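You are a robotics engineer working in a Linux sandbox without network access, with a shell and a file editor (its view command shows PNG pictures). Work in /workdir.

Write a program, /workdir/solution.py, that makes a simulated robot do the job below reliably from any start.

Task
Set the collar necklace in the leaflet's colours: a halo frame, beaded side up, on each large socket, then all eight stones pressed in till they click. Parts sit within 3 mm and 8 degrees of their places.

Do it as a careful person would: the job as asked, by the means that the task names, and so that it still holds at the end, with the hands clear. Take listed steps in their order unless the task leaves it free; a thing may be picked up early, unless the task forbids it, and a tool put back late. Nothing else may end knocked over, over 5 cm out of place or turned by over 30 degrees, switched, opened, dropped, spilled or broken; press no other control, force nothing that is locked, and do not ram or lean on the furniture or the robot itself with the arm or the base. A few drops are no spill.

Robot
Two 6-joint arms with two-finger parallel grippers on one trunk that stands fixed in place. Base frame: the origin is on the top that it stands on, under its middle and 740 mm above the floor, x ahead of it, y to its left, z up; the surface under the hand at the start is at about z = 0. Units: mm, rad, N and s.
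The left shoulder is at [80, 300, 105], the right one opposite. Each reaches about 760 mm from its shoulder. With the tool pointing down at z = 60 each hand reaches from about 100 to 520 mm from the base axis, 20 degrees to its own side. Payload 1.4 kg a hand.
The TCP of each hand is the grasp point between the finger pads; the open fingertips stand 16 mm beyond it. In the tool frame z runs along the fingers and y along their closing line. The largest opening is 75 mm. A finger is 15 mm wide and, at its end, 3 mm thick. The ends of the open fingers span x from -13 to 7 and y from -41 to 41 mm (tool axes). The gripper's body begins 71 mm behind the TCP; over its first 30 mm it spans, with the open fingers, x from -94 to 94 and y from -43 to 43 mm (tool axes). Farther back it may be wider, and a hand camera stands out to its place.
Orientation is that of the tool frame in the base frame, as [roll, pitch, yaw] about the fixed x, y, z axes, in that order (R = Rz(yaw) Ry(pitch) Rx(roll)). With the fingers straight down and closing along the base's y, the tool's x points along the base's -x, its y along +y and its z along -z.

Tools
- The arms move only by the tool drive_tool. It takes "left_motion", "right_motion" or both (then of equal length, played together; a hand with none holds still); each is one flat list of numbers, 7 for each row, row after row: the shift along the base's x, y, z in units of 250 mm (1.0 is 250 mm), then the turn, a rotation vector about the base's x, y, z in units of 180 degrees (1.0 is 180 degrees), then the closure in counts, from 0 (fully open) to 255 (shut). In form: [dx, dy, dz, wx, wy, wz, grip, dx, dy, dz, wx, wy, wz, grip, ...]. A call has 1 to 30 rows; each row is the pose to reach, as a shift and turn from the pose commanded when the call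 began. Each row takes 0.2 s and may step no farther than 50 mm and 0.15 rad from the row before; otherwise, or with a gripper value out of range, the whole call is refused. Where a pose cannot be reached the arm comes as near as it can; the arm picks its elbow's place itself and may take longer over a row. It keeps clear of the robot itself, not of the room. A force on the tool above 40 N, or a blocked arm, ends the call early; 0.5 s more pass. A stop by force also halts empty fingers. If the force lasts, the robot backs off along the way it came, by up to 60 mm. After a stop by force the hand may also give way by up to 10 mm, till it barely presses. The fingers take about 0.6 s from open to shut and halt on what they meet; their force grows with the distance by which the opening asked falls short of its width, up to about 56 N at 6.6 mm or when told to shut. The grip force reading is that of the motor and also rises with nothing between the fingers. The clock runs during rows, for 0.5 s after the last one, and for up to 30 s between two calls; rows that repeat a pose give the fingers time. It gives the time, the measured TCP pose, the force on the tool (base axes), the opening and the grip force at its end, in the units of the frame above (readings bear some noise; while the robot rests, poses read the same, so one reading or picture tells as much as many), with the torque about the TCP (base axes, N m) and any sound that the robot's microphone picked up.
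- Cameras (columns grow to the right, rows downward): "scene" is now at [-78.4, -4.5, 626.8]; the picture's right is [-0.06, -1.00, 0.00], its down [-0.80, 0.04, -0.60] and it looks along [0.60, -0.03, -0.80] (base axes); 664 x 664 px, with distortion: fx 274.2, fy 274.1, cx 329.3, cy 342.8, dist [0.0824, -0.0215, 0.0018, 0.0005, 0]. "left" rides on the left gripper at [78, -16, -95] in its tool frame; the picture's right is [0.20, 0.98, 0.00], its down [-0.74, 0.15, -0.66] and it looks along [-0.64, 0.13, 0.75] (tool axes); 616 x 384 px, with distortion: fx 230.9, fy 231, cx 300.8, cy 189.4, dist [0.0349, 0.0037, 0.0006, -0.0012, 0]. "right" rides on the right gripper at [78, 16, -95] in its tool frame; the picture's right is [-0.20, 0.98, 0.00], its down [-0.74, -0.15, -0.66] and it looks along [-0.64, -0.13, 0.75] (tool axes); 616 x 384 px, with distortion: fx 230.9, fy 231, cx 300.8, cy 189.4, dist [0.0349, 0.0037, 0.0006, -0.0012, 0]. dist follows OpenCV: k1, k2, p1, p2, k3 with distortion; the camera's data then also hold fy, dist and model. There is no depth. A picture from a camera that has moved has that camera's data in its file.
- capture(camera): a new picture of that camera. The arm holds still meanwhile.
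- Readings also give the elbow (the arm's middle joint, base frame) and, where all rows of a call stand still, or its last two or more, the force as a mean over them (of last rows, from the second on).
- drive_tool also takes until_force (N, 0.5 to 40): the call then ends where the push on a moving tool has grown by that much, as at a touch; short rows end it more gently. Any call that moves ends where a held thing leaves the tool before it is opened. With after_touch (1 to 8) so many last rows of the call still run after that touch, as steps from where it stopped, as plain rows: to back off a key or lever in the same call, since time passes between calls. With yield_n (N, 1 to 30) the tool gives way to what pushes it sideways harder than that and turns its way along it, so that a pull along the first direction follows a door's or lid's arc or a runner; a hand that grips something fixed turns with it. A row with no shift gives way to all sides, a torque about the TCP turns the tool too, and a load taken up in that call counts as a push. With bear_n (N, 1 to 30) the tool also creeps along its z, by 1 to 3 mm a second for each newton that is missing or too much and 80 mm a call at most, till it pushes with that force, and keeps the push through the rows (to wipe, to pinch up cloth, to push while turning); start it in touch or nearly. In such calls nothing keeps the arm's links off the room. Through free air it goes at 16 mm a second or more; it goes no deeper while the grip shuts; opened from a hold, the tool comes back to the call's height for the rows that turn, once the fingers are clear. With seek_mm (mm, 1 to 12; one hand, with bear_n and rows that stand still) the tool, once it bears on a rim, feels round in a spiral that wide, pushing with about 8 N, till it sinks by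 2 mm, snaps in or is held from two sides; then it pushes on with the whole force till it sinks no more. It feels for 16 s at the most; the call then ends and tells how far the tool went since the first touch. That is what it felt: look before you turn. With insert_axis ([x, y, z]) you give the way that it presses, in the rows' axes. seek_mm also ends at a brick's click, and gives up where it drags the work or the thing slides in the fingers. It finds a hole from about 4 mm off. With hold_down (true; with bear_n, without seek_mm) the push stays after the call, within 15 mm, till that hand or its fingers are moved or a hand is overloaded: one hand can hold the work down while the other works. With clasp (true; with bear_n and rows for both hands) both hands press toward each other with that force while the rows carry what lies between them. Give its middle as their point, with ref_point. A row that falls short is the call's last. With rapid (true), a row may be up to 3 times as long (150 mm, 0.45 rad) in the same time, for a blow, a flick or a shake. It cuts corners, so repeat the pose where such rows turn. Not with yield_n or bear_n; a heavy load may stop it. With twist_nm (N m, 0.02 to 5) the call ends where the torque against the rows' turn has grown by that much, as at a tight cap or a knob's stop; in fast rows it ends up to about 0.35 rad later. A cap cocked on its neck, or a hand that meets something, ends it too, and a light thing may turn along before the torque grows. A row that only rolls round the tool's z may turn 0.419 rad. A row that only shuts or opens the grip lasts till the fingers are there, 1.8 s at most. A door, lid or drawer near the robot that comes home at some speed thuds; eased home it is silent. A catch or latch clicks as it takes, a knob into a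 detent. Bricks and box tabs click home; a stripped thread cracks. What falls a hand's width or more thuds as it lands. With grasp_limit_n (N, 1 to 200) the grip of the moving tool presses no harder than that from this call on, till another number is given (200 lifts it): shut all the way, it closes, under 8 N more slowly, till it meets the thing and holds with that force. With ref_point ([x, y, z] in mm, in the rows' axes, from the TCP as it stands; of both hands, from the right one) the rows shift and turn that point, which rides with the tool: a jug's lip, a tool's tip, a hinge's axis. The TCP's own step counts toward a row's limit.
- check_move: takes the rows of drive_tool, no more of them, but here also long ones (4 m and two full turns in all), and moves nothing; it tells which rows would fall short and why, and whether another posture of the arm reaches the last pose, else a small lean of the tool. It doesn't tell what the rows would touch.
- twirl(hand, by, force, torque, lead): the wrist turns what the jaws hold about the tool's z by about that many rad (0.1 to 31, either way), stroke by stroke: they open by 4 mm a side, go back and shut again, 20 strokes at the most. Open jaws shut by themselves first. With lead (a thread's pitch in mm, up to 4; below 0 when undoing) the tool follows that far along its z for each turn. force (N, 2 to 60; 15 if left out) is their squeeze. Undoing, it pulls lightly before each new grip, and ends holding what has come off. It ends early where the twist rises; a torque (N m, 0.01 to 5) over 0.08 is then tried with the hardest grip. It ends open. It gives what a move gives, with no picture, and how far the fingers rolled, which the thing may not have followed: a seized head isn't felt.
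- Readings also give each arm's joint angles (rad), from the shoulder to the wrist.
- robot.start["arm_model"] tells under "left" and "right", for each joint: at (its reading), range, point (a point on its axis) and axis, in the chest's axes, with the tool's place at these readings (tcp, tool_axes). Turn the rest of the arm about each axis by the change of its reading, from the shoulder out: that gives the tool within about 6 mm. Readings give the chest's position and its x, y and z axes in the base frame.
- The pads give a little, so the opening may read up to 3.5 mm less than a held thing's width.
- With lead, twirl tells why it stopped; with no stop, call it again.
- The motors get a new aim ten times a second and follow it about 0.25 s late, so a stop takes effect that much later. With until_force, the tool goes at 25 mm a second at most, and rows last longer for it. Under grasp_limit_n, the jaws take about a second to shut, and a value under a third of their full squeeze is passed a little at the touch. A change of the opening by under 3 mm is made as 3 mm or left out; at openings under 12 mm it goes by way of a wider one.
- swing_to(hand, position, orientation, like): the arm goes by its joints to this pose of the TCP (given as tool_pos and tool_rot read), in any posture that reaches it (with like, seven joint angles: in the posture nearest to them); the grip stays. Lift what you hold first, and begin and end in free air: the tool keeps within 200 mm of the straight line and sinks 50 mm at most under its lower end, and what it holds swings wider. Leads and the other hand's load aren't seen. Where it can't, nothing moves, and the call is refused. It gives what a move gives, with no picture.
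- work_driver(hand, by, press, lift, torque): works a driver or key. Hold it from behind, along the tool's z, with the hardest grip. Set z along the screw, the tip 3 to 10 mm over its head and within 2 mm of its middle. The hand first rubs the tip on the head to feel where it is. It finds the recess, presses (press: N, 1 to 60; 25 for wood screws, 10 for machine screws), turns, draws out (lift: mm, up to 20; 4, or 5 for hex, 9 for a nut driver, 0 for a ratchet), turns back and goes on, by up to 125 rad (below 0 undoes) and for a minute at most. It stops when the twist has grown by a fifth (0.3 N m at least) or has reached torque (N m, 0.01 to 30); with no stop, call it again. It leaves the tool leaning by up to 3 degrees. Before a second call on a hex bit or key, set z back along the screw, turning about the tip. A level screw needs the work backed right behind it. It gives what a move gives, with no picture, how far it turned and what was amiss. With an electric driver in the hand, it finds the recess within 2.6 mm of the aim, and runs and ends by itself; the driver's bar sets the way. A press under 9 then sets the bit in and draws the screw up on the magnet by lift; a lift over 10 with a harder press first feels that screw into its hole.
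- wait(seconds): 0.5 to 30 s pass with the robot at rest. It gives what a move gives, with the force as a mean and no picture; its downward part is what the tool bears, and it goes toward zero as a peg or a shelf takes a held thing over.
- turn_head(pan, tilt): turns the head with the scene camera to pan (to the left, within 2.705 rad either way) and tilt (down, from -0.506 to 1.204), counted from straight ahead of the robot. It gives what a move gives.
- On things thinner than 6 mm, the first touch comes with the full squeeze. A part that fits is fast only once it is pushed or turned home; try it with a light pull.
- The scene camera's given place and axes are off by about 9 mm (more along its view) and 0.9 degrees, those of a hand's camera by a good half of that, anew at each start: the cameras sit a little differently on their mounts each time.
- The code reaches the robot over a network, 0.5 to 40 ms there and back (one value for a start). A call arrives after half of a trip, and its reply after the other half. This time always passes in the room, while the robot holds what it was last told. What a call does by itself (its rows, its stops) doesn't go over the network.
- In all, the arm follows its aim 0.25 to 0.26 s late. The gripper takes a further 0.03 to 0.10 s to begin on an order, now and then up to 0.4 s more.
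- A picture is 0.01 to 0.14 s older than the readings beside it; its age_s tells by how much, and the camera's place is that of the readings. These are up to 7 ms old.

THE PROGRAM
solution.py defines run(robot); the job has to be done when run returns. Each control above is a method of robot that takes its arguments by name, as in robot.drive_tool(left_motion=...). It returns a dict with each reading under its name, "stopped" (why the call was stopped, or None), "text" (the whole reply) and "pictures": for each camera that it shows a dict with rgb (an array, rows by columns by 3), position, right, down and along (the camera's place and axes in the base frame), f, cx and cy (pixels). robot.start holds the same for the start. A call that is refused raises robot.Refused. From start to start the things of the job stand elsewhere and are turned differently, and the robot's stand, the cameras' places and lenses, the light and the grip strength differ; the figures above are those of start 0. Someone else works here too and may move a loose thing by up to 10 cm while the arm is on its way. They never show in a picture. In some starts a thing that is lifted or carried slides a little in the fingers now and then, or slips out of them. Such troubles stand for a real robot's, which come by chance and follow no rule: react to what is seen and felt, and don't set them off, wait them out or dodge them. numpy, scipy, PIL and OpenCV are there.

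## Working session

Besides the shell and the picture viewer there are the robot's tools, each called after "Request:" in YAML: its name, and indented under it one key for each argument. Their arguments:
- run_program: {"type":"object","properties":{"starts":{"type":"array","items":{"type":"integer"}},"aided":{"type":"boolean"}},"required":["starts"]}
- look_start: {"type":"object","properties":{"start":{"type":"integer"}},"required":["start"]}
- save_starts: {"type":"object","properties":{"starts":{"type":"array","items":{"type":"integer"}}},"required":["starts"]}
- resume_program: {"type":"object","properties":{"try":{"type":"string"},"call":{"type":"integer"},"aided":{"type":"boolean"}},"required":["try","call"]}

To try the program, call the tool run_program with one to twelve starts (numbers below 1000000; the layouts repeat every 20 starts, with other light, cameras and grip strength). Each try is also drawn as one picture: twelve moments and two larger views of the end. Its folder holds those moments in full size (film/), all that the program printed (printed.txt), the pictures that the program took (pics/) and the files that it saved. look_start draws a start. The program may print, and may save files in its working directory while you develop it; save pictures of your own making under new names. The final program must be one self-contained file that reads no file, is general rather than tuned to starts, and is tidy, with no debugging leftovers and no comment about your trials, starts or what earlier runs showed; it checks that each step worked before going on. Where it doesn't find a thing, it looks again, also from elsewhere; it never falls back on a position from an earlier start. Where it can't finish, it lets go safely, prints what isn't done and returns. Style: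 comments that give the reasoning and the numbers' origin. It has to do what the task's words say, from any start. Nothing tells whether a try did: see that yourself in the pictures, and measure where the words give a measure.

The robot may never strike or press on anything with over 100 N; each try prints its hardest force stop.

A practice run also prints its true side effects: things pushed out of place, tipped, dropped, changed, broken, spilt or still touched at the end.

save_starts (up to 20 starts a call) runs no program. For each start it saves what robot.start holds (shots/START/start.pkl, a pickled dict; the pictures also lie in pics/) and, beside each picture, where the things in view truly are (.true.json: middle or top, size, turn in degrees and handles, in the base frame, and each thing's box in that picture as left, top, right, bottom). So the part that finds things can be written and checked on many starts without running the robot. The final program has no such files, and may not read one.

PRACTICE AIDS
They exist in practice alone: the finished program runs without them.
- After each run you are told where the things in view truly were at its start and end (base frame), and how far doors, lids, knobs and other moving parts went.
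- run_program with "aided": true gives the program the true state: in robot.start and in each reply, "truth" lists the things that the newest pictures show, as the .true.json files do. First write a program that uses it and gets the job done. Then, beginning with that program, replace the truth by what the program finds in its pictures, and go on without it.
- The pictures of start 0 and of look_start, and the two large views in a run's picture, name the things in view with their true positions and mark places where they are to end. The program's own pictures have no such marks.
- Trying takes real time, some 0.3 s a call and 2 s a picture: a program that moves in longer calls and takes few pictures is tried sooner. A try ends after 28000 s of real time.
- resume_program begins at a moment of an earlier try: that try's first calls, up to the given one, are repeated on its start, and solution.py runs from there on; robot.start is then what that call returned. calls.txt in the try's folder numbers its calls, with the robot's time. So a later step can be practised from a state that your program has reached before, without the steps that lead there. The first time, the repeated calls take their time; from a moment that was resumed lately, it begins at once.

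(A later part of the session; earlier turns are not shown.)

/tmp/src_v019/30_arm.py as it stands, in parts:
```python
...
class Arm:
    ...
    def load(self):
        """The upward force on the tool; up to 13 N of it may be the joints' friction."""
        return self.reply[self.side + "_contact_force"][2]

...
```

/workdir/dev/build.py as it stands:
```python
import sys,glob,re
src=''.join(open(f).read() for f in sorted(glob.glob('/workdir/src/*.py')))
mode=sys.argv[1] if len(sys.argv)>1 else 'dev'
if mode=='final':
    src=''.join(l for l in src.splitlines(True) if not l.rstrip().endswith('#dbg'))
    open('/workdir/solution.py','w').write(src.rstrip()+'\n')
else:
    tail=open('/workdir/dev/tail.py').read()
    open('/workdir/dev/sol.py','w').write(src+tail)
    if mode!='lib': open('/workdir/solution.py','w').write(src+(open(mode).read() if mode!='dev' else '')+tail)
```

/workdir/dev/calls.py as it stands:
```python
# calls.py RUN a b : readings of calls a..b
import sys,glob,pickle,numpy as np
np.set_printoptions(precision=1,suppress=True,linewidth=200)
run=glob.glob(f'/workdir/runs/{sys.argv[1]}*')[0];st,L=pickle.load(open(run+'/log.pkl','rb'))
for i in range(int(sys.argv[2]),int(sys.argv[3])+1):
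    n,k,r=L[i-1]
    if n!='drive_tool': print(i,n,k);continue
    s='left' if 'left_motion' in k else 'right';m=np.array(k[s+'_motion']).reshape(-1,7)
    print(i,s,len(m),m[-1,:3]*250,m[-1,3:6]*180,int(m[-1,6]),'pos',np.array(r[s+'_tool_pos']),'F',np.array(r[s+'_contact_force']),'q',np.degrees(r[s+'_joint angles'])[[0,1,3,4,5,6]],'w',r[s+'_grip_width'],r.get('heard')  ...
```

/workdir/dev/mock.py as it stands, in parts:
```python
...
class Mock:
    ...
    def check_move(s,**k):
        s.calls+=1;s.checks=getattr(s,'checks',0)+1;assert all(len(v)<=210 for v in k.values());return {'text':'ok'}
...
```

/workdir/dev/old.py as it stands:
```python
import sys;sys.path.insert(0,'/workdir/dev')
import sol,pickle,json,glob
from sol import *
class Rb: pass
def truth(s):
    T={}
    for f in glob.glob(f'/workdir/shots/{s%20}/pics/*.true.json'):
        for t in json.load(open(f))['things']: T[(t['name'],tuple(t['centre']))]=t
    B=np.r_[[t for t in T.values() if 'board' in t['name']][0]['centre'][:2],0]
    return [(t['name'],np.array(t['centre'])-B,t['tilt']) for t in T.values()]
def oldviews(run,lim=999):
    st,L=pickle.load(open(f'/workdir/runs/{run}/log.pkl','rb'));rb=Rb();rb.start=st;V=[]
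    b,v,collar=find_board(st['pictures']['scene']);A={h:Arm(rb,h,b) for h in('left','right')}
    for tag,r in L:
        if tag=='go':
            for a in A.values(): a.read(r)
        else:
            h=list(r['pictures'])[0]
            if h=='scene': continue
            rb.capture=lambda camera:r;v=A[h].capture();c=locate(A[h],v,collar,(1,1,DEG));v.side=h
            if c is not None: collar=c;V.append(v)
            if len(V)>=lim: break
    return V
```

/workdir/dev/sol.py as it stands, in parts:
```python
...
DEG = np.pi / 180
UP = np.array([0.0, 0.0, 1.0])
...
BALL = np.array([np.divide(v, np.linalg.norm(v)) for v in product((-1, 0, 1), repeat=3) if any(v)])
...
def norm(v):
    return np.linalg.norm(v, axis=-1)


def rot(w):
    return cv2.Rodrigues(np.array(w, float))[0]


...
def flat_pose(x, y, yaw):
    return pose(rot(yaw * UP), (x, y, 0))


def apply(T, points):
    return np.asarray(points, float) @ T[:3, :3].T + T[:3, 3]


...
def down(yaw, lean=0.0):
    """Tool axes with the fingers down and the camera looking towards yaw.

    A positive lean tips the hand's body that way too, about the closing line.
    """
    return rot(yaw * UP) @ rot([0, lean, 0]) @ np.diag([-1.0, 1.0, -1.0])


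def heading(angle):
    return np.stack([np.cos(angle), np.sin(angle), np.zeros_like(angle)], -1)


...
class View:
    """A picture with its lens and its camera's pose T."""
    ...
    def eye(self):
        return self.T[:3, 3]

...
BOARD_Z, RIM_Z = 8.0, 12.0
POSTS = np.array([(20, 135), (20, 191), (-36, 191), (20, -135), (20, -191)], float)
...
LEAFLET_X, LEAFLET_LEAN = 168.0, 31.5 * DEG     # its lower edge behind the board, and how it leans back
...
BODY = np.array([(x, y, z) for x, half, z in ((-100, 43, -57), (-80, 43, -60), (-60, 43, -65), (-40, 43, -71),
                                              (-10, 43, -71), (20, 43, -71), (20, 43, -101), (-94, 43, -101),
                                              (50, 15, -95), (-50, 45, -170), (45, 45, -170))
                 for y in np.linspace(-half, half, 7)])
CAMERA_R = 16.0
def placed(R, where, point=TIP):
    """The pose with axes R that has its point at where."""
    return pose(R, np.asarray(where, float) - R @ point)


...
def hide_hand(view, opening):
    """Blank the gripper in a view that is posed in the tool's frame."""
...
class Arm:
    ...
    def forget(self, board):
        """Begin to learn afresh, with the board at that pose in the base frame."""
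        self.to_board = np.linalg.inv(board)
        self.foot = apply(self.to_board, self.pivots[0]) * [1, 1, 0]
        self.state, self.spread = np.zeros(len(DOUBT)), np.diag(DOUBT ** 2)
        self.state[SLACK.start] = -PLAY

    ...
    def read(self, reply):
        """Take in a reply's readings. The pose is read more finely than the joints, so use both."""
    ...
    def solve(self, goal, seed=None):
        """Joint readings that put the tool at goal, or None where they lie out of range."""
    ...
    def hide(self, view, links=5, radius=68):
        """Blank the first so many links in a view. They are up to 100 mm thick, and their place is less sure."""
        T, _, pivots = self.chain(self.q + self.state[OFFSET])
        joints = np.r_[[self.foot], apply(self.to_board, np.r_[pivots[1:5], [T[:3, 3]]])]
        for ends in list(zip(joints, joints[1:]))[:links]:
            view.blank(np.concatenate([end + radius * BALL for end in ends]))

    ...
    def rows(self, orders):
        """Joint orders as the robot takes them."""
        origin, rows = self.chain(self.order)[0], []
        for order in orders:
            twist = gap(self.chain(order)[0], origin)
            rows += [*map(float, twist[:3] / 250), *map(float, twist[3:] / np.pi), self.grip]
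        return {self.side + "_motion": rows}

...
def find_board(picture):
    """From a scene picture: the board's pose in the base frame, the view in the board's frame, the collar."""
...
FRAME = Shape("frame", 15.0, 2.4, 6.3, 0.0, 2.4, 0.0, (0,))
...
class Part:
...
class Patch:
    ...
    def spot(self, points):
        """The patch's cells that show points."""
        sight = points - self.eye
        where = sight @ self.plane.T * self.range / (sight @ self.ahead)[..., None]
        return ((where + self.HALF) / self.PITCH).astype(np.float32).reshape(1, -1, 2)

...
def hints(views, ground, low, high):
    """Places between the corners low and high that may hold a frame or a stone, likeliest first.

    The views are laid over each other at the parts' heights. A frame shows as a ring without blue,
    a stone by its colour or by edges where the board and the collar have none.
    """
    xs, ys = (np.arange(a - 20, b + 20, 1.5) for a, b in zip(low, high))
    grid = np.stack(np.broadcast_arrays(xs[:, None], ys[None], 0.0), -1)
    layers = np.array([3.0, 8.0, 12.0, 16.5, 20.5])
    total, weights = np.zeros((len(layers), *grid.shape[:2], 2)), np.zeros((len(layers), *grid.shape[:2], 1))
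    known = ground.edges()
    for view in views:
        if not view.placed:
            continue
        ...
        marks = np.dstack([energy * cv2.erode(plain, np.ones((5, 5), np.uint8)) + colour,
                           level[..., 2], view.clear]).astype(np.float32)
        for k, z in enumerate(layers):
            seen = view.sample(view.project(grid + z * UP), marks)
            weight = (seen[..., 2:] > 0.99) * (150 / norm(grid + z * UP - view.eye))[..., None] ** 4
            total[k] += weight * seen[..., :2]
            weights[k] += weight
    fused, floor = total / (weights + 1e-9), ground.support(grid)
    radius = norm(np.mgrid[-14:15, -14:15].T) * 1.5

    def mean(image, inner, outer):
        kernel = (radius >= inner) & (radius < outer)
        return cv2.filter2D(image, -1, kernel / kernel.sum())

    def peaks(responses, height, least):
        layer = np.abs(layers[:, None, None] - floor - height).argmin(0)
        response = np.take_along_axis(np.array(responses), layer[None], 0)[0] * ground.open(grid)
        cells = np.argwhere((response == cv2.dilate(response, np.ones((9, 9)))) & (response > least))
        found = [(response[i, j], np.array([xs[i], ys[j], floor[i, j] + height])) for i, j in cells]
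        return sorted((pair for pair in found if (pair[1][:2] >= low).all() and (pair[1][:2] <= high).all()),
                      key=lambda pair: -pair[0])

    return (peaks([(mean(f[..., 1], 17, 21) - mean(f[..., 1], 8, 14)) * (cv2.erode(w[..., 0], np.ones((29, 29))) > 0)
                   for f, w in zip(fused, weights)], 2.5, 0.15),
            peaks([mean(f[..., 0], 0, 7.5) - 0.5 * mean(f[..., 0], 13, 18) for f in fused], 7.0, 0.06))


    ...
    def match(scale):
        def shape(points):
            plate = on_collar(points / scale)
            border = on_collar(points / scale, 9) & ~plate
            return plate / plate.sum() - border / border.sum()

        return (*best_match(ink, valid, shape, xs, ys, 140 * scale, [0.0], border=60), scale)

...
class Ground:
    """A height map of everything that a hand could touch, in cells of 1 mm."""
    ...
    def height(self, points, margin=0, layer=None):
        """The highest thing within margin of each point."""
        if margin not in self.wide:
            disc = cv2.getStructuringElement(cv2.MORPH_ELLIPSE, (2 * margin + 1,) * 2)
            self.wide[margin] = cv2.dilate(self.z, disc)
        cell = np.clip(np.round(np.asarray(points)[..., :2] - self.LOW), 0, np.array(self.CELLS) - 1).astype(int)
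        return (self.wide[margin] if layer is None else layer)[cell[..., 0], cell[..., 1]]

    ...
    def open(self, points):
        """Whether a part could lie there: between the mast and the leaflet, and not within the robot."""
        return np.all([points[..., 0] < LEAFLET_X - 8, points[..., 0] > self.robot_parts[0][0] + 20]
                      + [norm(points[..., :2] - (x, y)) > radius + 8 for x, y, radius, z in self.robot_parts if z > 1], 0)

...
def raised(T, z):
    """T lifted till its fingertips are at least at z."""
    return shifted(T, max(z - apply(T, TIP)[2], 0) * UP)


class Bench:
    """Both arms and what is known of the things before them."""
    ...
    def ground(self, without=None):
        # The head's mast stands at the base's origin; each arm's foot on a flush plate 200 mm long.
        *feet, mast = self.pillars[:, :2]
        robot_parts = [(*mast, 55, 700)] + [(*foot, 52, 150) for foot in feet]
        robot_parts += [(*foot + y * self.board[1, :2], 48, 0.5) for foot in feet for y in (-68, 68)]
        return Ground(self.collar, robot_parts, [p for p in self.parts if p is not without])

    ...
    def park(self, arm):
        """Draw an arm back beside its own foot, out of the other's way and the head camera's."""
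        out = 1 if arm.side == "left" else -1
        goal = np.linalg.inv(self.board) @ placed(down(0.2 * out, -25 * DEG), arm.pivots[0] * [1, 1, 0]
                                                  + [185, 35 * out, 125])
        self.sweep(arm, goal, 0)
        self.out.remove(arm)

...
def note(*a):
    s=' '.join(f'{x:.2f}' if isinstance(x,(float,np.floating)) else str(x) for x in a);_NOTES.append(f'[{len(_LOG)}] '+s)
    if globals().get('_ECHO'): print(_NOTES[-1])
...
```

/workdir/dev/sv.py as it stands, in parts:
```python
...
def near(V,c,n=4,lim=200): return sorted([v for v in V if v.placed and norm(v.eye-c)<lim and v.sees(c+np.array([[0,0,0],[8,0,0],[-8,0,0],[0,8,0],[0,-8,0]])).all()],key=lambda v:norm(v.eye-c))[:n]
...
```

View /tmp/a.png

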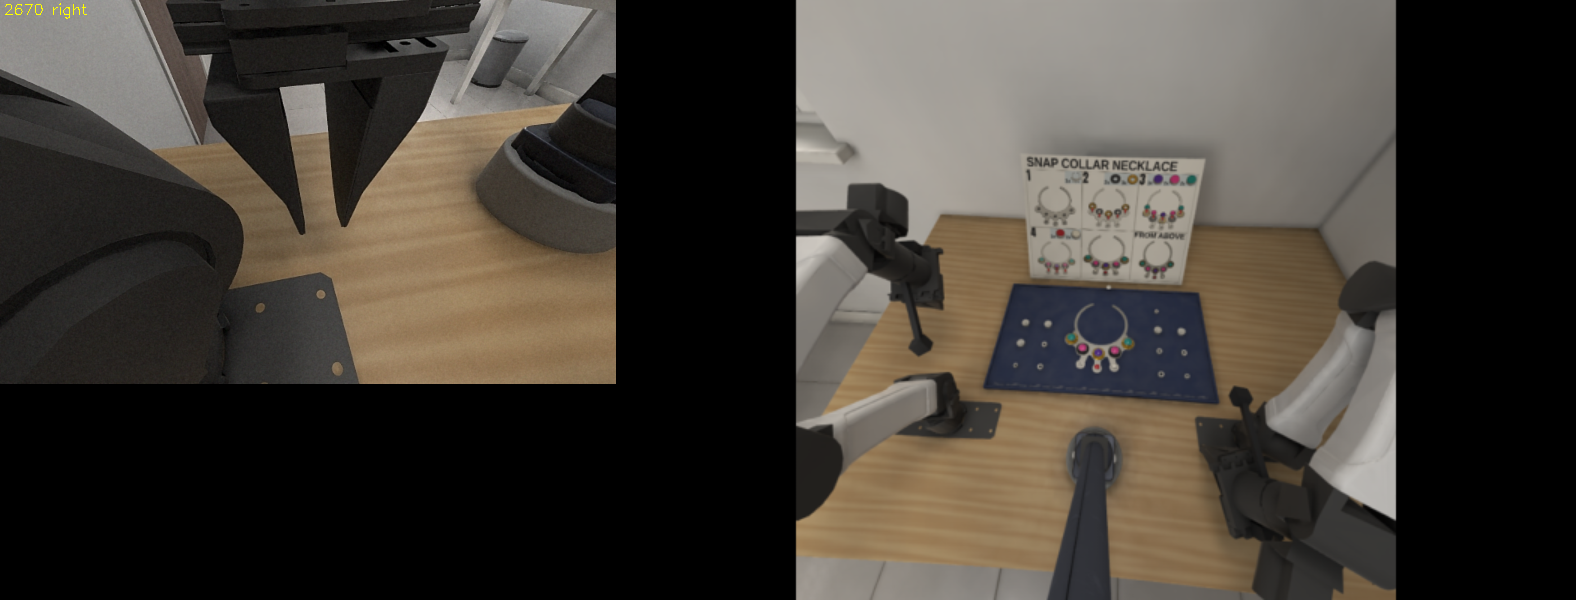

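```bash
cd /workdir && cat > dev/near.py <<'E'
# near.py : closest approach of hand to own foot axis, with z force, over all runs
import sys,glob,pickle;sys.path.insert(0,'/workdir/dev')
from sol import *
np.set_printoptions(precision=0,suppress=True,linewidth=200)
for pat in sys.argv[1:]:
  for d in sorted(glob.glob(f'/workdir/runs/{pat}*')):
    st,L=pickle.load(open(d+'/log.pkl','rb'));ev=pickle.load(open(d+'/ev.pkl','rb'))
    b=[t for r in [st]+[x[2] for x in L[:50]] for t in r.get('truth') or [] if 'board' in t['name']][0]
    B=flat_pose(b['centre'][0],b['centre'][1],np.radians(b['yaw']+90));out=[]
    for n,k,e in ev:
        if k!='view': continue
        T=B@e['T']@np.linalg.inv(e['mount']);s=1 if e['side']=='left' else -1
        r=[x[2] for x in L[:n] if x[0]=='drive_tool'][-1];q=np.array(r[e['side']+'_joint angles'])
        foot=np.array([60,300*s,0]);P=apply(T,np.r_[BODY,e['mount'][:3,3]+CAMERA_R*BALL]);P=(P-foot)@rot(q[0]*UP)
        low=P[P[:,2]<165]
        if not len(low): continue
        i=norm(low[:,:2]-[20,0]).argmin();dist=norm(low[i,:2]-[20,0])
        if dist<85: out.append((round(dist),n,e['side'],low[i],np.degrees(q[[0,1,3,4,6]]),r[e['side']+'_contact_force'],e['placed'],e['tag']))
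    print(d[-12:],len(out))
    for o in sorted(out,key=lambda o:o[0])[:int(8 if '242' in d else 2)]: print('  ',*o)
E
python3 dev/near.py 028 026 025 022
```

```text
028_start240 1
   82 76 right [102.  -5. 144.] [ 23.  -4. 129.  76.  22.] [-3.9, -3.6, -1.9] True survey
028_start241 1
   84 61 right [100.  23. 161.] [  2.   5. 120.  79.   1.] [2.1, 0.9, 1.1] True survey
028_start242 70
   33 2670 right [ 48. -18. 138.] [132. -34. 139.  69. -50.] [-5.8, -3.4, 32.7] False close
   37 2631 right [ 52. -18. 141.] [132. -32. 138.  70. -50.] [-5.2, -0.4, 23.5] False close
   40 4076 left [ 55. -20. 164.] [ 21. -14. 134.  63. -22.] [3.5, 0.3, 1.8] True close
   43 3095 right [ 60.  16. 158.] [ 81. -19. 130.  65.   3.] [0.9, 2.0, 1.3] True survey
   45 4007 right [ 50.  33. 146.] [ 95. -26. 138.  62.  16.] [3.6, 2.0, 0.4] True close
   46 5517 right [ 63.  16. 156.] [ 81. -19. 130.  64.   3.] [2.1, 1.1, 0.9] True survey
   47 3164 left [ 67.   6. 130.] [ 21. -34. 143.  56. -38.] [1.6, 0.6, 0.9] True close
   48 3149 left [ 68.   4. 129.] [  3. -44. 148.  62. -70.] [1.2, 1.5, 1.2] True close
028_start244 6
   43 66 right [ 62.  10. 162.] [-30.  -3. 129.  78.  -3.] [1.8, 0.1, 0.3] True survey
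   67 269 right [ 87.   6. 149.] [ 91. -23. 134.  72.  28.] [-0.9, -0.4, 1.0] True survey
028_start245 0
028_start246 0
028_start247 0
028_start250 6
   32 132 right [ 48.  16. 165.] [-32.  -5. 131.  77.   0.] [1.7, 2.1, -0.5] True survey
   36 66 right [ 53.  15. 164.] [-33.  -5. 130.  76.  -0.] [1.5, 1.0, 1.0] True survey
028_start251 0
028_start252 17
   46 766 right [ 57.  28. 130.] [ 20. -25. 145.  61.  25.] [-0.2, 0.0, 0.1] True pick
   47 770 right [ 57.  28. 120.] [ 20. -26. 147.  57.  25.] [0.8, -1.2, 0.9] True pick
026_start217 23
   45 65 right [ 60. -22. 149.] [ 65. -33. 138.  73.  23.] [0.1, 0.1, 1.6] True survey
   49 302 right [ 68.  10. 126.] [ 32. -37. 145.  69.  65.] [0.0, 1.9, 2.4] True close
026_start232 11
   46 147 right [ 57.  28. 130.] [ 19. -25. 145.  61.  25.] [-0.1, 1.1, 1.3] True pick
   47 129 right [ 67.   8. 124.] [ 25. -41. 145.  72.  86.] [1.8, -2.6, 1.2] True close
025_start217 32
   49 843 right [ 54.  36. 156.] [ 31. -36. 145.  69.  65.] [1.3, 2.0, 1.2] True close
   50 290 right [ 69.  10. 126.] [ 33. -37. 145.  69.  66.] [1.0, 1.9, 2.3] True close
025_start219 0
022_start203 22
   63 588 right [ 79. -21. 119.] [ 43. -32. 142.  68. -78.] [1.7, -2.2, 0.7] True close
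   63 596 right [ 82.   9. 124.] [ 35. -33. 143.  68.  79.] [2.2, -0.9, 0.6] True close
022_start208 11
   69 142 right [ 87. -16. 117.] [ 52. -32. 144.  69.  97.] [2.3, -0.4, 0.7] True close
   69 779 right [ 87. -16. 118.] [ 52. -32. 144.  69.  97.] [1.5, 1.7, 1.3] True close
022_start209 8
   65 671 right [ 62.  49. 146.] [ -3. -19. 137.  62.  23.] [-0.4, -0.6, -2.3] True pick
   66 666 right [ 64.  49. 116.] [ -3. -16. 142.  54.  23.] [2.9, -0.6, 0.2] True pick
022_start217 36
   46 1393 right [ 65.   8. 158.] [ 41. -31. 142.  66.  44.] [1.3, 0.2, 0.9] True close
   48 2075 right [ 67.   9. 157.] [ 41. -30. 142.  66.  44.] [1.2, 0.5, 1.2] True close
022_start218 10
   62 816 right [ 61.  46. 137.] [ 22. -11. 138.  62.  14.] [-0.5, -0.5, 0.4] True pick
   62 820 right [ 61.  47. 124.] [ 22. -10. 140.  58.  15.] [0.8, 0.2, 0.8] True pick
022_start219 2
   84 416 left [ 80. -59. 140.] [ 21.  -6. 127.  59.  -9.] [1.4, 0.2, -1.8] True pick
   85 407 left [ 80. -60. 108.] [ 21.  -3. 132.  52.  -9.] [1.8, -0.6, 0.6] True pick
```

```bash
cd /workdir && ls dev; cat dev/sv.py | cut -c1-220 | head -50; du -sh runs data; df -h /workdir | tail -1
```

```text
bm.py
brief.py
build.py
calls.py
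data.py
ed.py
err1.py
err2.py
exp1.py
exp10.py
exp11.py
exp2.py
exp3.py
exp4.py
exp5.py
exp6.py
exp7.py
exp8.py
exp9.py
exp_head.py
fing.py
fing2.py
fing3.py
fing4.py
fing5.py
fol.py
kin0.py
kp.py
lf.py
lib0.py
mkdata.py
mock.py
model1.py
model2.py
mont.py
moved.py
near.py
old.py
pic.py
replay.py
sol.py
steerlog.py
sv.py
tail.py
tiltg.py
tr.py
vc.py
why.py
world.py
# survey data loader
import sys;sys.path.insert(0,'/workdir/dev')
import sol,pickle,json,glob
from sol import *
from old import truth
def load(run,tags=None):
    run=glob.glob(f'/workdir/runs/{run}*')[0]
    st,L=pickle.load(open(run+'/log.pkl','rb'));ev=pickle.load(open(run+'/ev.pkl','rb'));V=[]
    for n,k,d in ev:
        if k!='view' or (tags and d.get('tag') not in tags): continue
        P=dict(list(L[n-1][2]['pictures'].values())[0]);P['rgb']=cv2.imdecode(P['rgb'],1);v=View(P)
        v.T=d['mount'];hide_hand(v,d['opening']);v.T=d['T'];v.__dict__.update({k:x for k,x in d.items() if k!='T'});v.n=n;V.append(v)
    return V
def crop(v,c,half=16,size=150,draw=None):
    # virtual pinhole view centred on c, upright
    z=unit(c-v.eye);x=unit(np.cross(z,UP));y=np.cross(z,x);g=np.linspace(-half,half,size)
    P=c+g[None,:,None]*x+g[:,None,None]*y
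    im=np.clip(v.sample(v.project(P),how=cv2.INTER_CUBIC),0,255).astype(np.uint8)[...,::-1].copy()
    for pts,col in draw or []:
        d=pts-v.eye;q=v.eye+d*(norm(c-v.eye)/(d@z))[:,None]-c
        for a,b in zip(q@x,q@y): cv2.circle(im,(int(round((a+half)/2/half*(size-1)*8)),int(round((b+half)/2/half*(size-1)*8))),4,col,-1,cv2.LINE_AA,3)
    return im
def sheet(ims,n,out='/tmp/a.png'):
    ims=list(ims)
    while len(ims)%n: ims.append(ims[0]*0)
    cv2.imwrite(out,np.vstack([np.hstack(ims[i:i+n]) for i in range(0,len(ims),n)]))
def text(im,s,y=11): cv2.putText(im,s,(2,y),0,.4,(0,255,255),1);return im
def show(patch,part,size=200,half=17):
    k=size/2/half;g=((np.arange(size)/k-half+patch.HALF)/patch.PITCH).astype(np.float32);X,Y=np.meshgrid(g,g)
    im=np.clip(cv2.remap(patch.rgb,X,Y,cv2.INTER_LINEAR),0,255).astype(np.uint8)[...,::-1].copy()
    if part is not None:
        p,n,w=patch.outline(part.shape,part.colour not in(None,'white','black','gold'),part.centre[None],part.axis[None],28)
        for r,col in enumerate([(0,255,255),(0,0,255),(0,255,0),(255,255,0)]):
            for q in p[0,r][w[0,r]>1e-4]: cv2.circle(im,tuple(np.round((q+half)*k*8).astype(int).tolist()),5,col,-1,cv2.LINE_AA,3)
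    return im
def shape_of(n): return FRAME if 'frame' in n else MINI if 'mini' in n else LARGE
def near(V,c,n=4,lim=200): return sorted([v for v in V if v.placed and norm(v.eye-c)<lim and v.sees(c+np.array([[0,0,0],[8,0,0],[-8,0,0],[0,8,0],[0,-8,0]])).all()],key=lambda v:norm(v.eye-c))[:n]
def scene(run):
    run=glob.glob(f'/workdir/runs/{run}*')[0];st,L=pickle.load(open(run+'/log.pkl','rb'))
    P=dict([r['pictures']['scene'] for n,k,r in L if n=='capture' and k['camera']=='scene'][0]);P['rgb']=cv2.imdecode(P['rgb'],1)
    b,v,c=find_board(P);v.placed=True
    class R: start=st
    B=Bench(R);return B,v
def survey(r,s):
    V=load(f'{r}_start{s}',['survey']);B,sv=scene(f'{r}_start{s}')
    run=glob.glob(f'/workdir/runs/{r}_start{s}*')[0];st,L=pickle.load(open(run+'/log.pkl','rb'));first=True
    for i,(n,k,rep) in enumerate(L):
        if n=='drive_tool':
            for a in B.arms: a.read(rep)
        elif first:
6.5G	runs
909M	data
/dev/vda        252G  9.0G   73G  12% /
```

```bash
cd /workdir && sed -n 50,70p dev/sv.py | cut -c1-220; cat > dev/hb.py <<'E'
# hb.py make RUNS | hb.py : ranks of the true stones among the hints of the first survey
import sys,glob,pickle,os,re;sys.path.insert(0,'/workdir/dev')
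os.environ['OMP_NUM_THREADS']=os.environ['OPENBLAS_NUM_THREADS']='1'
from sv import *
from multiprocessing import Pool
cv2.setNumThreads(1)
def make(d):
    st,L=pickle.load(open(d+'/log.pkl','rb'));ev=pickle.load(open(d+'/ev.pkl','rb'))
    ends=[int(m[1]) for l in open(d+'/notes.txt') if (m:=re.match(r'\[(\d+)\] (frame\?|candidate)',l))]
    if not ends or not st.get('truth'): return
    end=ends[0];T={}
    b=[t for r in [st]+[x[2] for x in L] for t in r.get('truth') or [] if 'board' in t['name']][0]
    Bi=np.linalg.inv(flat_pose(b['centre'][0],b['centre'][1],np.radians(b['yaw']+90)))
    class R: start=st
    B=Bench(R);V=[];E={n:e for n,k,e in ev if k=='view'};truth=[]
    for i,(n,k,r) in enumerate(L[:end]):
        if n=='drive_tool':
            for a in B.arms: a.read(r)
        if n!='capture': continue
        h,P=list(r['pictures'].items())[0];P=dict(P);png=P['rgb'];P['rgb']=cv2.imdecode(png,1)
        if h=='scene':
            f=find_board(P)
            if not f: continue
            B.board,v,B.collar=f
            for a in B.arms: a.forget(B.board);a.hide(v)
            V=[]
        elif i+1 in E:
            e=E[i+1];v=View(P);v.T=e['mount'];hide_hand(v,e['opening']);v.T=e['T'];v.placed=e['placed'];B.collar=e['collar']
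            for a in B.arms: a.hide(v,*((2,46) if a.side==h else ()))
        else: continue
        for t in r['truth']:
            c=apply(Bi,t['centre'])
            if 'snap' in t['name'] and not any(n==t['name'] and norm(c-p)<5 for n,p,_ in truth): truth.append((t['name'],c,t['tilt']))
        v.rgb=png;v.clear=cv2.imencode('.png',v.clear)[1];V.append(vars(v))
    pickle.dump(dict(views=V,truth=truth,collar=B.collar,robot=B.ground().robot_parts),open(f'/workdir/data/hint_{d.split("/")[-1]}.hk','wb'))
def get(f):
    D=pickle.load(open(f,'rb'));V=[]
    for d in D['views']:
        v=View.__new__(View);v.__dict__.update(d);v.rgb=cv2.imdecode(v.rgb,1).astype(np.float32);v.clear=cv2.imdecode(v.clear,0);V.append(v)
    return V,Ground(D['collar'],D['robot'],[Part(FRAME,'gold',np.r_[p,17.5],UP) for p in POSTS]),D['truth']
def ranks(f):
    V,g,truth=get(f);H=hints(V,g,np.array([-400,-430]),np.array([LEAFLET_X,430]))[1];out=[]
    for n,c,t in truth:
        r=[(i,s,norm((p-c)[:2])) for i,(s,p) in enumerate(H) if norm((p-c)[:2])<(6 if 'mini' in n else 8)]
        out.append((n,c,t,r[0] if r else None))
    false=[(s,p) for s,p in H if all(norm((p-c)[:2])>14 for n,c,t in truth)]
    return f.split('hint_')[1][:-3],out,false
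if __name__=='__main__':
    if sys.argv[1:2]==['make']:
        with Pool(2) as p: p.map(make,[d for pat in sys.argv[2:] for d in sorted(glob.glob(f'/workdir/runs/{pat}*'))],1)
    else:
        with Pool(2) as p: R=p.map(ranks,sorted(glob.glob(f'/workdir/data/hint_{"".join(sys.argv[1:])}*.hk')),1)
        for name,out,false in R:
            print(name[:3],name[9:],' '.join(f"{'W' if 'white' in n else n[0]}{c[0]:.0f},{c[1]:.0f},{c[2]:.0f}:"+(f'{r[0]}/{r[1]:.2f}/{r[2]:.0f}' if r else 'NONE') for n,c,t,r in out if 'white' in n or t>60 or not r or r[0]>7),'| false',' '.join(f'{s:.2f}({p[0]:.0f},{p[1]:.0f})' for s,p in false[:2]))
E
time python3 dev/hb.py make 016 019 022 025 026 028; time python3 dev/hb.py
```

```text
        elif first:
            first=False
            for a in B.arms: a.hide(sv,5)
        for v in V:
            if v.n==i+1:
                for a in B.arms: a.hide(v,2 if a.side==v.side else 5)
    B.collar=V[-1].collar
    if s==135: V=[v for v in V if v.n<49]
    T=truth(s)+[('white mini',np.array(p),0) for k,p in ((17,(24,-47,14)),(18,(84,48,14))) if k==s%20]
    return B,V,sv,[t for t in T if 'board' not in t[0] and 'coll' not in t[0] and 'leaf' not in t[0]]
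SURV=[('011',s) for s in (130,135,136,137,139)]+[('009',s) for s in (110,115,116,117,118,119)]
def held_of(v):
    h=dict(v.held);h['shape']={s.name:s for s in(FRAME,LARGE,MINI)}[h['shape']];return Part(**h)
def own(v):
    w=copy(v);w.T=v.mount;return w
016 10 W-135,237,13:8/0.25/5 W-28,-54,14:6/0.52/0 p-112,33,15:NONE | false 0.25(-194,404) 0.19(88,-26)
016 16 W-107,35,14:6/0.53/1 r-62,121,14:5/0.55/1 W128,35,14:7/0.45/5 | false 0.32(-346,243) 0.24(-336,220)
016 18 W-49,282,6:6/0.61/2 W84,48,14:8/0.48/2 | false 0.53(-228,338) 0.28(-322,-27)
016 4 W-105,35,14:7/0.56/0 W111,103,14:6/0.58/4 | false 0.34(-300,36) 0.23(-204,-300)
019 212 W-131,161,13:7/0.48/4 W40,-50,14:6/0.50/3 p83,-150,15:172/0.08/7 | false 0.26(-273,0) 0.25(-180,344)
019 215 p-175,49,7:NONE W-70,-70,14:5/0.63/1 W63,-61,14:6/0.41/2 | false 0.30(-246,368) 0.22(-348,-10)
019 216 W-107,35,14:7/0.60/1 r-62,121,14:6/0.63/1 W128,35,14:9/0.43/1 | false 0.64(-272,-231) 0.45(-344,104)
019 217 W-50,19,15:7/0.48/1 W24,-47,14:6/0.58/0 | false 0.38(-236,-27) 0.38(-234,10)
019 218 W-49,282,6:6/0.62/2 W84,48,14:NONE | false 0.24(-326,-147) 0.24(-324,-12)
022 203 W-111,-34,14:6/0.55/0 W83,43,14:7/0.47/4 | false 0.29(-156,406) 0.26(154,44)
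022 208 W-192,-173,6:7/0.54/1 W93,166,14:6/0.64/0 | false 0.49(-338,96) 0.29(-279,-146)
022 209 W-122,132,14:7/0.53/0 W-6,28,14:6/0.59/1 | false 0.37(-352,90) 0.35(-327,196)
022 217 W-50,19,15:7/0.47/1 W24,-47,14:6/0.52/0 | false 0.21(134,-414) 0.19(87,-24)
022 218 W-49,282,6:6/0.61/0 W84,48,14:7/0.46/3 | false 0.26(-326,-14) 0.24(-326,-147)
022 219 W-299,152,6:6/0.69/3 W83,37,16:9/0.40/4 | false 0.45(-278,252) 0.43(-273,-334)
025 217 W-50,19,15:7/0.51/1 W24,-47,14:6/0.56/0 | false 0.21(148,18) 0.20(153,-212)
025 219 W-299,152,6:6/0.68/4 W83,37,16:8/0.31/4 | false 0.40(-350,-3) 0.31(-327,0)
026 217 W-50,19,15:7/0.52/1 W24,-47,14:6/0.56/0 | false 0.22(148,18) 0.22(88,-26)
026 232 W-131,161,13:8/0.36/5 W40,-50,14:6/0.47/3 | false 0.46(-224,-332) 0.26(-306,-2)
028 240 W-57,248,18:7/0.27/2 W78,113,14:6/0.63/6 | false 0.21(-195,405) 0.19(82,27)
028 241 W-121,-42,14:7/0.58/0 W111,-93,14:6/0.63/0 | false 0.40(-310,38) 0.30(-248,370)
028 242 W-141,-112,18:15/0.16/4 W140,-11,18:NONE | false 0.29(-231,-190) 0.22(84,27)
028 244 W-105,35,14:7/0.62/0 W111,103,14:8/0.56/2 | false 0.64(-206,396) 0.52(-142,369)
028 245 W-63,279,6:7/0.58/2 W100,-208,14:6/0.58/1 | false 0.54(-242,-87) 0.21(98,-429)
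028 246 W-55,288,6:6/0.57/1 W73,54,14:9/0.29/2 | false 0.48(-330,-39) 0.32(-309,58)
028 247 W-128,197,14:7/0.43/2 W98,-203,14:6/0.59/5 | false 0.25(-294,-57) 0.25(-198,-426)
028 250 W-135,237,13:7/0.36/4 W-28,-54,14:6/0.39/1 | false 0.30(-300,36) 0.28(-302,22)
028 251 W-123,-12,14:8/0.47/2 W112,6,14:7/0.62/1 | false 0.67(-322,238) 0.23(129,-258)
028 252 W-131,161,13:7/0.39/5 W40,-50,14:6/0.41/3 | false 0.33(-154,224) 0.27(-154,129)
real	0m19.204s
user	0m32.831s
sys	0m2.065s

real	0m58.023s
user	1m49.390s
sys	0m2.006s
```

```bash
cd /workdir && cp -r src /tmp/src_v028 && python3 - <<'E'
import sys;sys.path.insert(0,'/workdir/dev');from ed import *
sub('P','''    a stone by its colour or by edges where the board and the collar have none.
''','''    a stone by its colour, by edges where the board and the collar have none, or as a small pale spot.
''')
sub('P','''    def peaks(responses, height, least):''','''    def spots(blue, seen):
        """How much bluer than round about a place is, away from the collar and the board's white rings."""
        rest = cv2.morphologyEx(np.where(seen, blue, 9), cv2.MORPH_OPEN, (radius < 10).astype(np.uint8))
        return mean(np.clip(blue - rest, 0, 0.9) * seen * bare, 0, 5)

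    def peaks(responses, height, least):''')
sub('P','''    radius = norm(np.mgrid[-14:15, -14:15].T) * 1.5
''','''    radius = norm(np.mgrid[-14:15, -14:15].T) * 1.5
    bare = cv2.erode(np.isin(ground.height(grid), (0, BOARD_Z, RIM_Z)).astype(np.uint8), np.ones((5, 5)))
''')
sub('P','''            peaks([mean(f[..., 0], 0, 7.5) - 0.5 * mean(f[..., 0], 13, 18) for f in fused], 7.0, 0.06))''',
'''            peaks([mean(f[..., 0], 0, 7.5) - 0.5 * mean(f[..., 0], 13, 18) + 0.7 * spots(f[..., 1], w[..., 0] > 0)
                   for f, w in zip(fused, weights)], 7.0, 0.06))''')
E
python3 dev/build.py lib; time python3 dev/hb.py
```

```text
016 10 W-135,237,13:6/0.76/2 W-28,-54,14:7/0.52/0 p-112,33,15:NONE | false 0.29(148,-52) 0.27(154,-186)
016 16 W-107,35,14:7/0.86/1 r-62,121,14:6/0.92/1 W128,35,14:5/1.03/1 | false 0.37(-346,244) 0.34(-144,-76)
016 18 W-49,282,6:4/1.08/2 W84,48,14:7/0.95/2 | false 0.53(-231,339) 0.32(87,18)
016 4 W-105,35,14:5/1.15/1 W111,103,14:6/1.14/1 | false 0.37(154,-188) 0.36(-300,36)
019 212 W-131,161,13:7/1.02/2 W40,-50,14:6/1.04/1 p83,-150,15:285/0.10/6 | false 0.30(148,-50) 0.30(-273,0)
019 215 p-175,49,7:6/0.69/6 W-70,-70,14:4/1.21/1 W63,-61,14:7/0.67/4 | false 0.32(-144,219) 0.31(-248,368)
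019 216 W-107,35,14:7/0.93/1 r-62,121,14:6/1.01/1 W128,35,14:5/1.04/1 | false 0.65(-272,-231) 0.50(-344,104)
019 217 W-50,19,15:7/0.48/1 W24,-47,14:2/1.20/0 | false 0.44(-234,12) 0.44(-234,-27)
019 218 W-49,282,6:5/1.06/2 W84,48,14:6/0.93/3 | false 0.29(88,26) 0.28(156,-189)
022 203 W-111,-34,14:6/1.14/0 W83,43,14:7/0.69/3 | false 0.32(156,183) 0.29(-154,405)
022 208 W-192,-173,6:7/1.05/1 W93,166,14:5/1.23/0 | false 0.49(-338,96) 0.47(-320,81)
022 209 W-122,132,14:6/1.13/0 W-6,28,14:5/1.17/0 | false 0.41(-324,196) 0.38(-352,88)
022 217 W-50,19,15:8/0.47/1 W24,-47,14:3/1.15/0 | false 0.35(84,24) 0.29(154,-208)
022 218 W-49,282,6:5/1.02/2 W84,48,14:7/0.86/5 | false 0.35(156,-196) 0.33(156,-180)
022 219 W-299,152,6:5/1.11/1 W83,37,16:NONE | false 0.50(-278,252) 0.46(-272,-334)
025 217 W-50,19,15:7/0.51/1 W24,-47,14:3/1.18/0 | false 0.30(154,-207) 0.29(88,-27)
025 219 W-299,152,6:6/1.09/1 W83,37,16:9/0.35/6 | false 0.41(-348,-3) 0.40(-268,-338)
026 217 W-50,19,15:7/0.52/1 W24,-47,14:3/1.18/0 | false 0.33(88,-24) 0.30(156,-184)
026 232 W-131,161,13:7/0.89/2 W40,-50,14:6/1.03/1 | false 0.46(-224,-332) 0.31(-152,226)
028 240 W-57,248,18:7/0.84/0 W78,113,14:6/1.16/0 | false 0.44(154,-190) 0.28(150,-46)
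028 241 W-121,-42,14:7/1.14/0 W111,-93,14:6/1.20/0 | false 0.58(-310,39) 0.32(-248,370)
028 242 W-141,-112,18:6/0.77/2 W140,-11,18:7/0.64/1 | false 0.55(153,-16) 0.41(-142,-214)
028 244 W-105,35,14:6/1.19/0 W111,103,14:7/1.17/1 | false 0.65(-222,302) 0.64(-206,396)
028 245 W-63,279,6:7/1.07/2 W100,-208,14:4/1.18/1 | false 0.27(84,22) 0.24(154,-200)
028 246 W-55,288,6:5/1.07/2 W73,54,14:8/0.56/4 | false 0.59(-328,-38) 0.41(-309,58)
028 247 W-128,197,14:5/1.05/1 W98,-203,14:4/1.18/1 | false 0.50(-141,242) 0.49(-294,-57)
028 250 W-135,237,13:5/0.91/2 W-28,-54,14:8/0.39/1 | false 0.42(-256,-60) 0.35(90,-28)
028 251 W-123,-12,14:7/1.07/0 W112,6,14:6/1.22/0 | false 0.67(-322,238) 0.29(87,24)
028 252 W-131,161,13:7/0.94/2 W40,-50,14:6/0.98/1 | false 0.35(-154,224) 0.35(-154,231)
real	1m1.195s
user	1m54.733s
sys	0m2.251s
```

```bash
cd /workdir && grep -B3 -A1 "!!" runs/028_start250/notes.txt | cut -c1-170; python3 dev/calls.py 028_start250 60 80 | grep -v "check_move\|capture" | cut -c1-200; echo; python3 dev/calls.py 028_start242 60 72 | grep -v "capture" | cut -c1-200; grep "^\[6[0-9]\]" runs/028_start242/notes.txt; python3 dev/brief.py 028_start250 | cut -c1-330 | tail -12
```

```text
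[54] travel right [ -60.92 -234.89   55.  ] depth -46.95 0
[64] travel right [-172.9  -249.88   55.  ] depth -43.72 0
[71] travel right [-170.92 -114.89   55.  ] depth -27.71 0
[72] !!  the right hand ends 128 mm short of its goal; it was held back
[74] travel right [ -84.89 -244.68  125.  ] depth -29.15 0
--
[737] steer 2 [-0.13 -0.62 -1.68]
[739] sight [-0.53  0.34 -0.01] 0.50 0.48
[743] blocked 2.38 [-1.4, 1.2, 0.3]
[743] !!  the left hand meets something 2.4 mm over its aim
[748] travel left [-132.22  226.62   38.  ] depth -15.46 0
65 right 13 [-108.8  -19.1   -4.8] [  3.   22.6 -44.4] 187 pos [ 149.  -360.1   68.4] F [1.5 1.  1. ] q [-32.6  -4.8 129.6  75.9  90.8  -0.4] w 20.0  
72 right 15 [  1.6 147.3   2.9] [ 1.7 -0.6 45.7] 187 pos [ 150.5 -341.7   68.8] F [-0.5 -2.2  0.1] q [-25.2  -7.3 131.3  76.   90.    0.9] w 20.0  
73 right 3 [0. 0. 0.] [ 0.  0. -0.] 187 pos [ 150.5 -341.5   68.8] F [ 0.9 -1.8  0. ] q [-25.1  -7.3 131.3  76.   90.    0.9] w 20.0  
75 right 13 [74.7 -1.8 73.5] [-14.1 -43.9  12.5] 255 pos [ 220.9 -339.5  143.5] F [ 0.1 -1.1  1.5] q [-15.3 -37.3 126.2  66.1  88.1  -1.4] w 0.0  
78 left 16 [  10.2 -198.7  -75. ] [  8.6  26.3 -55.2] 187 pos [243.5 120.9  66.3] F [-2.2  2.1 -1.5] q [ 42.6   7.5 110.   62.3  86.9  -1.8] w 20.0  
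80 left 10 [104.9  -3.7   0.4] [ -2.3  -1.8 -29.5] 187 pos [347.6 116.1  67.5] F [-4.1  2.6 -1. ] q [ 35.5  23.   89.6  66.8  86.5 -39.2] w 20.0  

60 check_move {'right_motion': [0.48615851457775305, -0.017834205216957628, 0.06988272836262939, 0.030503341021018128, -0.055726593396105174, -0.08320042190358098, 187, 0.9307806586334377, -0.28737473
61 check_move {'right_motion': [0.48615851457775305, -0.017834205216957628, 0.06988272836262939, 0.030503341021018128, -0.055726593396105174, -0.08320042190358098, 187, 0.9307806586334377, -0.28737473
62 check_move {'right_motion': [0.48615851457775305, -0.017834205216957628, 0.06988272836262939, 0.030503341021018128, -0.055726593396105174, -0.08320042190358098, 187, 0.9307806586334377, -0.28737473
63 check_move {'right_motion': [0.48615851457775305, -0.017834205216957628, 0.06988272836262939, 0.030503341021018128, -0.055726593396105174, -0.08320042190358098, 187, 0.9307806586334377, -0.28737473
64 check_move {'right_motion': [0.48615851457775305, -0.017834205216957628, 0.06988272836262939, 0.030503341021018128, -0.055726593396105174, -0.08320042190358098, 187, 0.9307806586334377, -0.28737473
65 check_move {'right_motion': [0.48615851457775305, -0.017834205216957628, 0.06988272836262939, 0.030503341021018128, -0.055726593396105174, -0.08320042190358098, 187, 0.9307806586334377, -0.28737473
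66 check_move {'right_motion': [0.48615851457775305, -0.017834205216957628, 0.06988272836262939, 0.030503341021018128, -0.055726593396105174, -0.08320042190358098, 187, 0.9307806586334377, -0.28737473
67 check_move {'right_motion': [0.17212177503762335, -0.04352641064828146, 0.0077245977513322826, 0.015817150999677853, -0.0216063592020868, -0.02866115470923889, 187, 0.37690710294439533, -0.10906354
68 right 30 [ 70.2 -95.9   7.3] [  6.6 -11.5  60.7] 187 pos [ 165.4 -191.1   73.7] F [1.5 0.4 1.4] q [ 63.4 -13.6 130.4  68.2  98.6 -28.4] w 19.9  
69 right 15 [-121.8  -17.7   -2.4] [-10.3  -0.2  58.7] 187 pos [ 110.8 -199.1   74.7] F [1.7 2.5 0. ] q [ 89.1 -20.4 136.   73.1  99.6 -29.8] w 19.9  
70 right 3 [0. 0. 0.] [0. 0. 0.] 187 pos [ 110.8 -199.1   74.7] F [0.6 2.1 1. ] q [ 89.1 -20.4 136.   73.1  99.6 -29.8] w 19.9  
71 check_move {'right_motion': [0.03060168646019025, -0.02704224364069, 0.012586052686452718, 0.009908222412682074, 0.0016835807250471261, -0.03322212752670138, 187, 0.06549106709361752, -0.0589405667
72 right 30 [ 137.5 -144.5   68.5] [  40.4  -25.2 -121.6] 255 pos [ 243.7 -345.8  139.8] F [-2.9  2.1 -3.6] q [-13.1 -32.1 125.1  62.   89.7  -5.2] w 0.0  
[67] travel right [-207.1  -230.12   55.  ] depth 4 2
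[69] !!  the right hand ends 67 mm short of its goal; it was held back
401 gold frame [20.24 -191.01 17.5] 0.00 -> 4 g0.81(right,60,0,1.2,2.0,9) h[1.19 0.2 13.73] SL426[-1.2, -0.37] f426[1.25 -0.64 -2.97]
438 tealL [-60.31 71.17 16.9] 0.00 -> 0 g0.74(right,-15,0,1.2,1.4,9) h[1.05 -0.28 13.28] SL461[1.32, 0.13] SL467[-1.15, -0.15] s482[0.07 0.13 -2.55] SNAP18
496 pinkL [8.02 -0.23 16.9] 0.00 -> 1 g0.31(right,40,0,1.2,1.4,9) h[0.61 0.18 13.3] s530[0.06 0.02 -3.17] SNAP18
544 purpleL [83.49 44.37 16.9] 0.00 -> 2 g0.72(right,40,0,1.2,1.4,9) h[1.76 -0.08 12.93] s588[-0.16 -0.33 -2.96] SNAP18
607 pinkL [-142.89 -7.17 20.9] 0.00 -> 3 g0.73(right,30,0,1.2,1.4,9) h[0.61 -0.2 13.09] s638[-0.02 -0.19 -3.7] SNAP18
651 tealL [127.07 42.75 16.9] 0.00 -> 4 g1.02(right,110,0,1.2,1.4,9) h[1.3 -0.26 13.2] SL689[-0.37, 0.83] SL702[0.51, -0.64] s702[-0.17 -0.39 -3.07] SNAP18
731 whiteM [-133.81 237.73 17.68] 23.83 -> 5 g1.65(left,-10,20,1.2,1.5,9) !!743 the left hand meets something 2.4 mm over its aim
759 whiteM [-133.98 237.85 17.74] 22.17 -> 5 g2.20(left,5,0,1.2,1.9,9) h[-1.01 -0.02 13.08] SET [-120. 70. 8.] 2.11 -21.80 0.00
800 whiteM [-101.54 88.58 16.75] 0.00 -> 5 g0.69(left,-50,0,1.2,1.4,9) h[0.47 -0.29 13.28] SL836[-0.0, 0.52] s836[0.33 0.35 -2.] SNAP18
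855 redM [-58.98 -217.18 16.75] 0.00 -> 6 g1.25(right,40,0,1.2,1.4,9) h[1.7 0.17 13.49] s900[-0.23 0.04 -2.44] SNAP18
921 whiteM [-122.88 66.8 15.95] 35.00 -> 7 g2.27(right,80,0,1.2,2.2,9) h[1.17 -0.17 12.41] SET [40. -100. 8.] 2.27 35.07 4.07
956 whiteM [39.56 -99.05 16.75] 0.00 -> 7 g0.71(right,20,0,1.2,1.4,9) h[1.85 -0.4 13.66] s1007[-0.21 0. -2.53] SNAP18
```

```bash
cd /workdir && cat dev/exp11.py dev/exp10.py; ls runs | tail -14; cat runs/027*/printed.txt | head -30
```

```text
def run(robot):
    import pickle
    b=Bench(robot);out=[]
    for a in list(b.out): b.park(a)
    for a in b.arms: a.forget(np.eye(4));a.state*=0
    F=np.array([60,-300,4.])
    def ok(arm,T):
        hub=placed(down(0),np.array([320,-170 if arm.side=='right' else 170,90.]))
        path=[arm.solve(g) for g in (hub,raised(T,60),T)]
        if any(q is None for q in path): return 'ik'
        path=[(arm.q+path[0])/2,path[0],(path[0]+path[1])/2,*path[1:]]
        t=robot.check_move(**arm.rows(path)).get(f"{arm.side} hand would fall short","")
        return None if '5' not in t.split('(')[0] else 'other' if 'other' in t else 'body'
    for arm in b.arms[::-1]:
      for opening in (0,44):
        arm.set_fingers(opening)
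        for yaw,lean,roll in product((-30,0,30,60,90,150,180) if arm.side=='right' else (-20,0,25,180,-150),(-20,0,20,33),(0,-13,-26,-39) if opening==0 else (0,)):
            R=rot(heading(yaw*DEG)*roll*DEG*(1 if abs(yaw)<100 else -1))@down(yaw*DEG,lean*DEG)
            lo,hi,why=60,156,None
            w=ok(arm,placed(R,F+hi*heading(60*DEG)))
            if w: out.append((arm.side,opening,yaw,lean,roll,None,w));continue
            for _ in range(5):
                mid=(lo+hi)/2;w=ok(arm,placed(R,F+mid*heading(60*DEG)))
                if w: lo,why=mid,w
                else: hi=mid
            out.append((arm.side,opening,yaw,lean,roll,hi,why,arm.solve(placed(R,F+hi*heading(60*DEG)))))
    pickle.dump(out,open('chk.pkl','wb'))
def run(robot):
    job=Job(robot);job.take_stock();job.colours=(['gold','black','gold','black','gold'],['teal','pink','purple','pink','teal','white','red','white'])
    job.unfound=sum(job.missing.values())
    def hard(p): return -min(norm((p.centre-job.pillars)[:,:2]))
    colour=max(job.loose,key=hard).colour
    ks=[k for k,c in enumerate(job.colours[1]) if c==colour]
    job.wanted=lambda:[(k,colour) for k in ks if k not in job.stones and job.tries[colour]<8]
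    job.in_the_way=lambda p:False
    job.look_over=lambda:job.checked.update(job.stones)
    job.persist(job.step,10);job.persist(job.retire,3);job.report()
025_start219
026_start217
026_start232
027_start217
028_start240
028_start241
028_start242
028_start244
028_start245
028_start246
028_start247
028_start250
028_start251
028_start252
calls 725 real s 78 cpu 14
```

```bash
cd /workdir && cat > dev/exp12.py <<'E'
def run(robot):
    import pickle
    b=Bench(robot);out=[]
    for a in list(b.out): b.park(a)
    for a in b.arms: a.forget(np.eye(4));a.state*=0
    F=np.array([60,-300,0.])
    def ok(arm,T):
        hub=placed(down(0),np.array([320,-170 if arm.side=='right' else 170,90.]))
        path=[arm.solve(g) for g in (hub,raised(T,60),T)]
        if any(q is None for q in path): return 'ik'
        path=[(arm.q+path[0])/2,path[0],(path[0]+path[1])/2,*path[1:]]
        t=robot.check_move(**arm.rows(path)).get(f"{arm.side} hand would fall short","")
        return None if '5' not in t.split('(')[0] else 'other' if 'other' in t else 'body'
    def probe(arm,R,bearing,z):
        lo,hi,why=50,178,None
        w=ok(arm,placed(R,F+hi*heading(bearing*DEG)+z*UP))
        if w: return w
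        for _ in range(6):
            mid=(lo+hi)/2;w=ok(arm,placed(R,F+mid*heading(bearing*DEG)+z*UP))
            if w: lo,why=mid,w
            else: hi=mid
        return f'{hi:.0f}{why[0] if why else ""}'
    right,left=b.arms[::-1]
    for name,arm,axes in (('R yaw0',right,lambda be:down(0)),('R yaw0 lean20',right,lambda be:down(0,20*DEG)),('R radial lean25',right,lambda be:down(be*DEG,25*DEG)),
                          ('R tang',right,lambda be:down((be-90)*DEG)),('R tang roll',right,lambda be:rot(heading((be-90)*DEG)*-25*DEG)@down((be-90)*DEG)),
                          ('L roll',left,lambda be:rot(heading(0.)*-26*DEG)@down(0)),('L lean',left,lambda be:down(-90*DEG,-30*DEG))):
        for z in (-8,4,14,30):
            note(name,'z',z,*[probe(arm,axes(be),be,z) for be in (0,20,40,50,60,70,80,90)])
E
python3 dev/build.py dev/exp12.py
```

```text
(no output)
```

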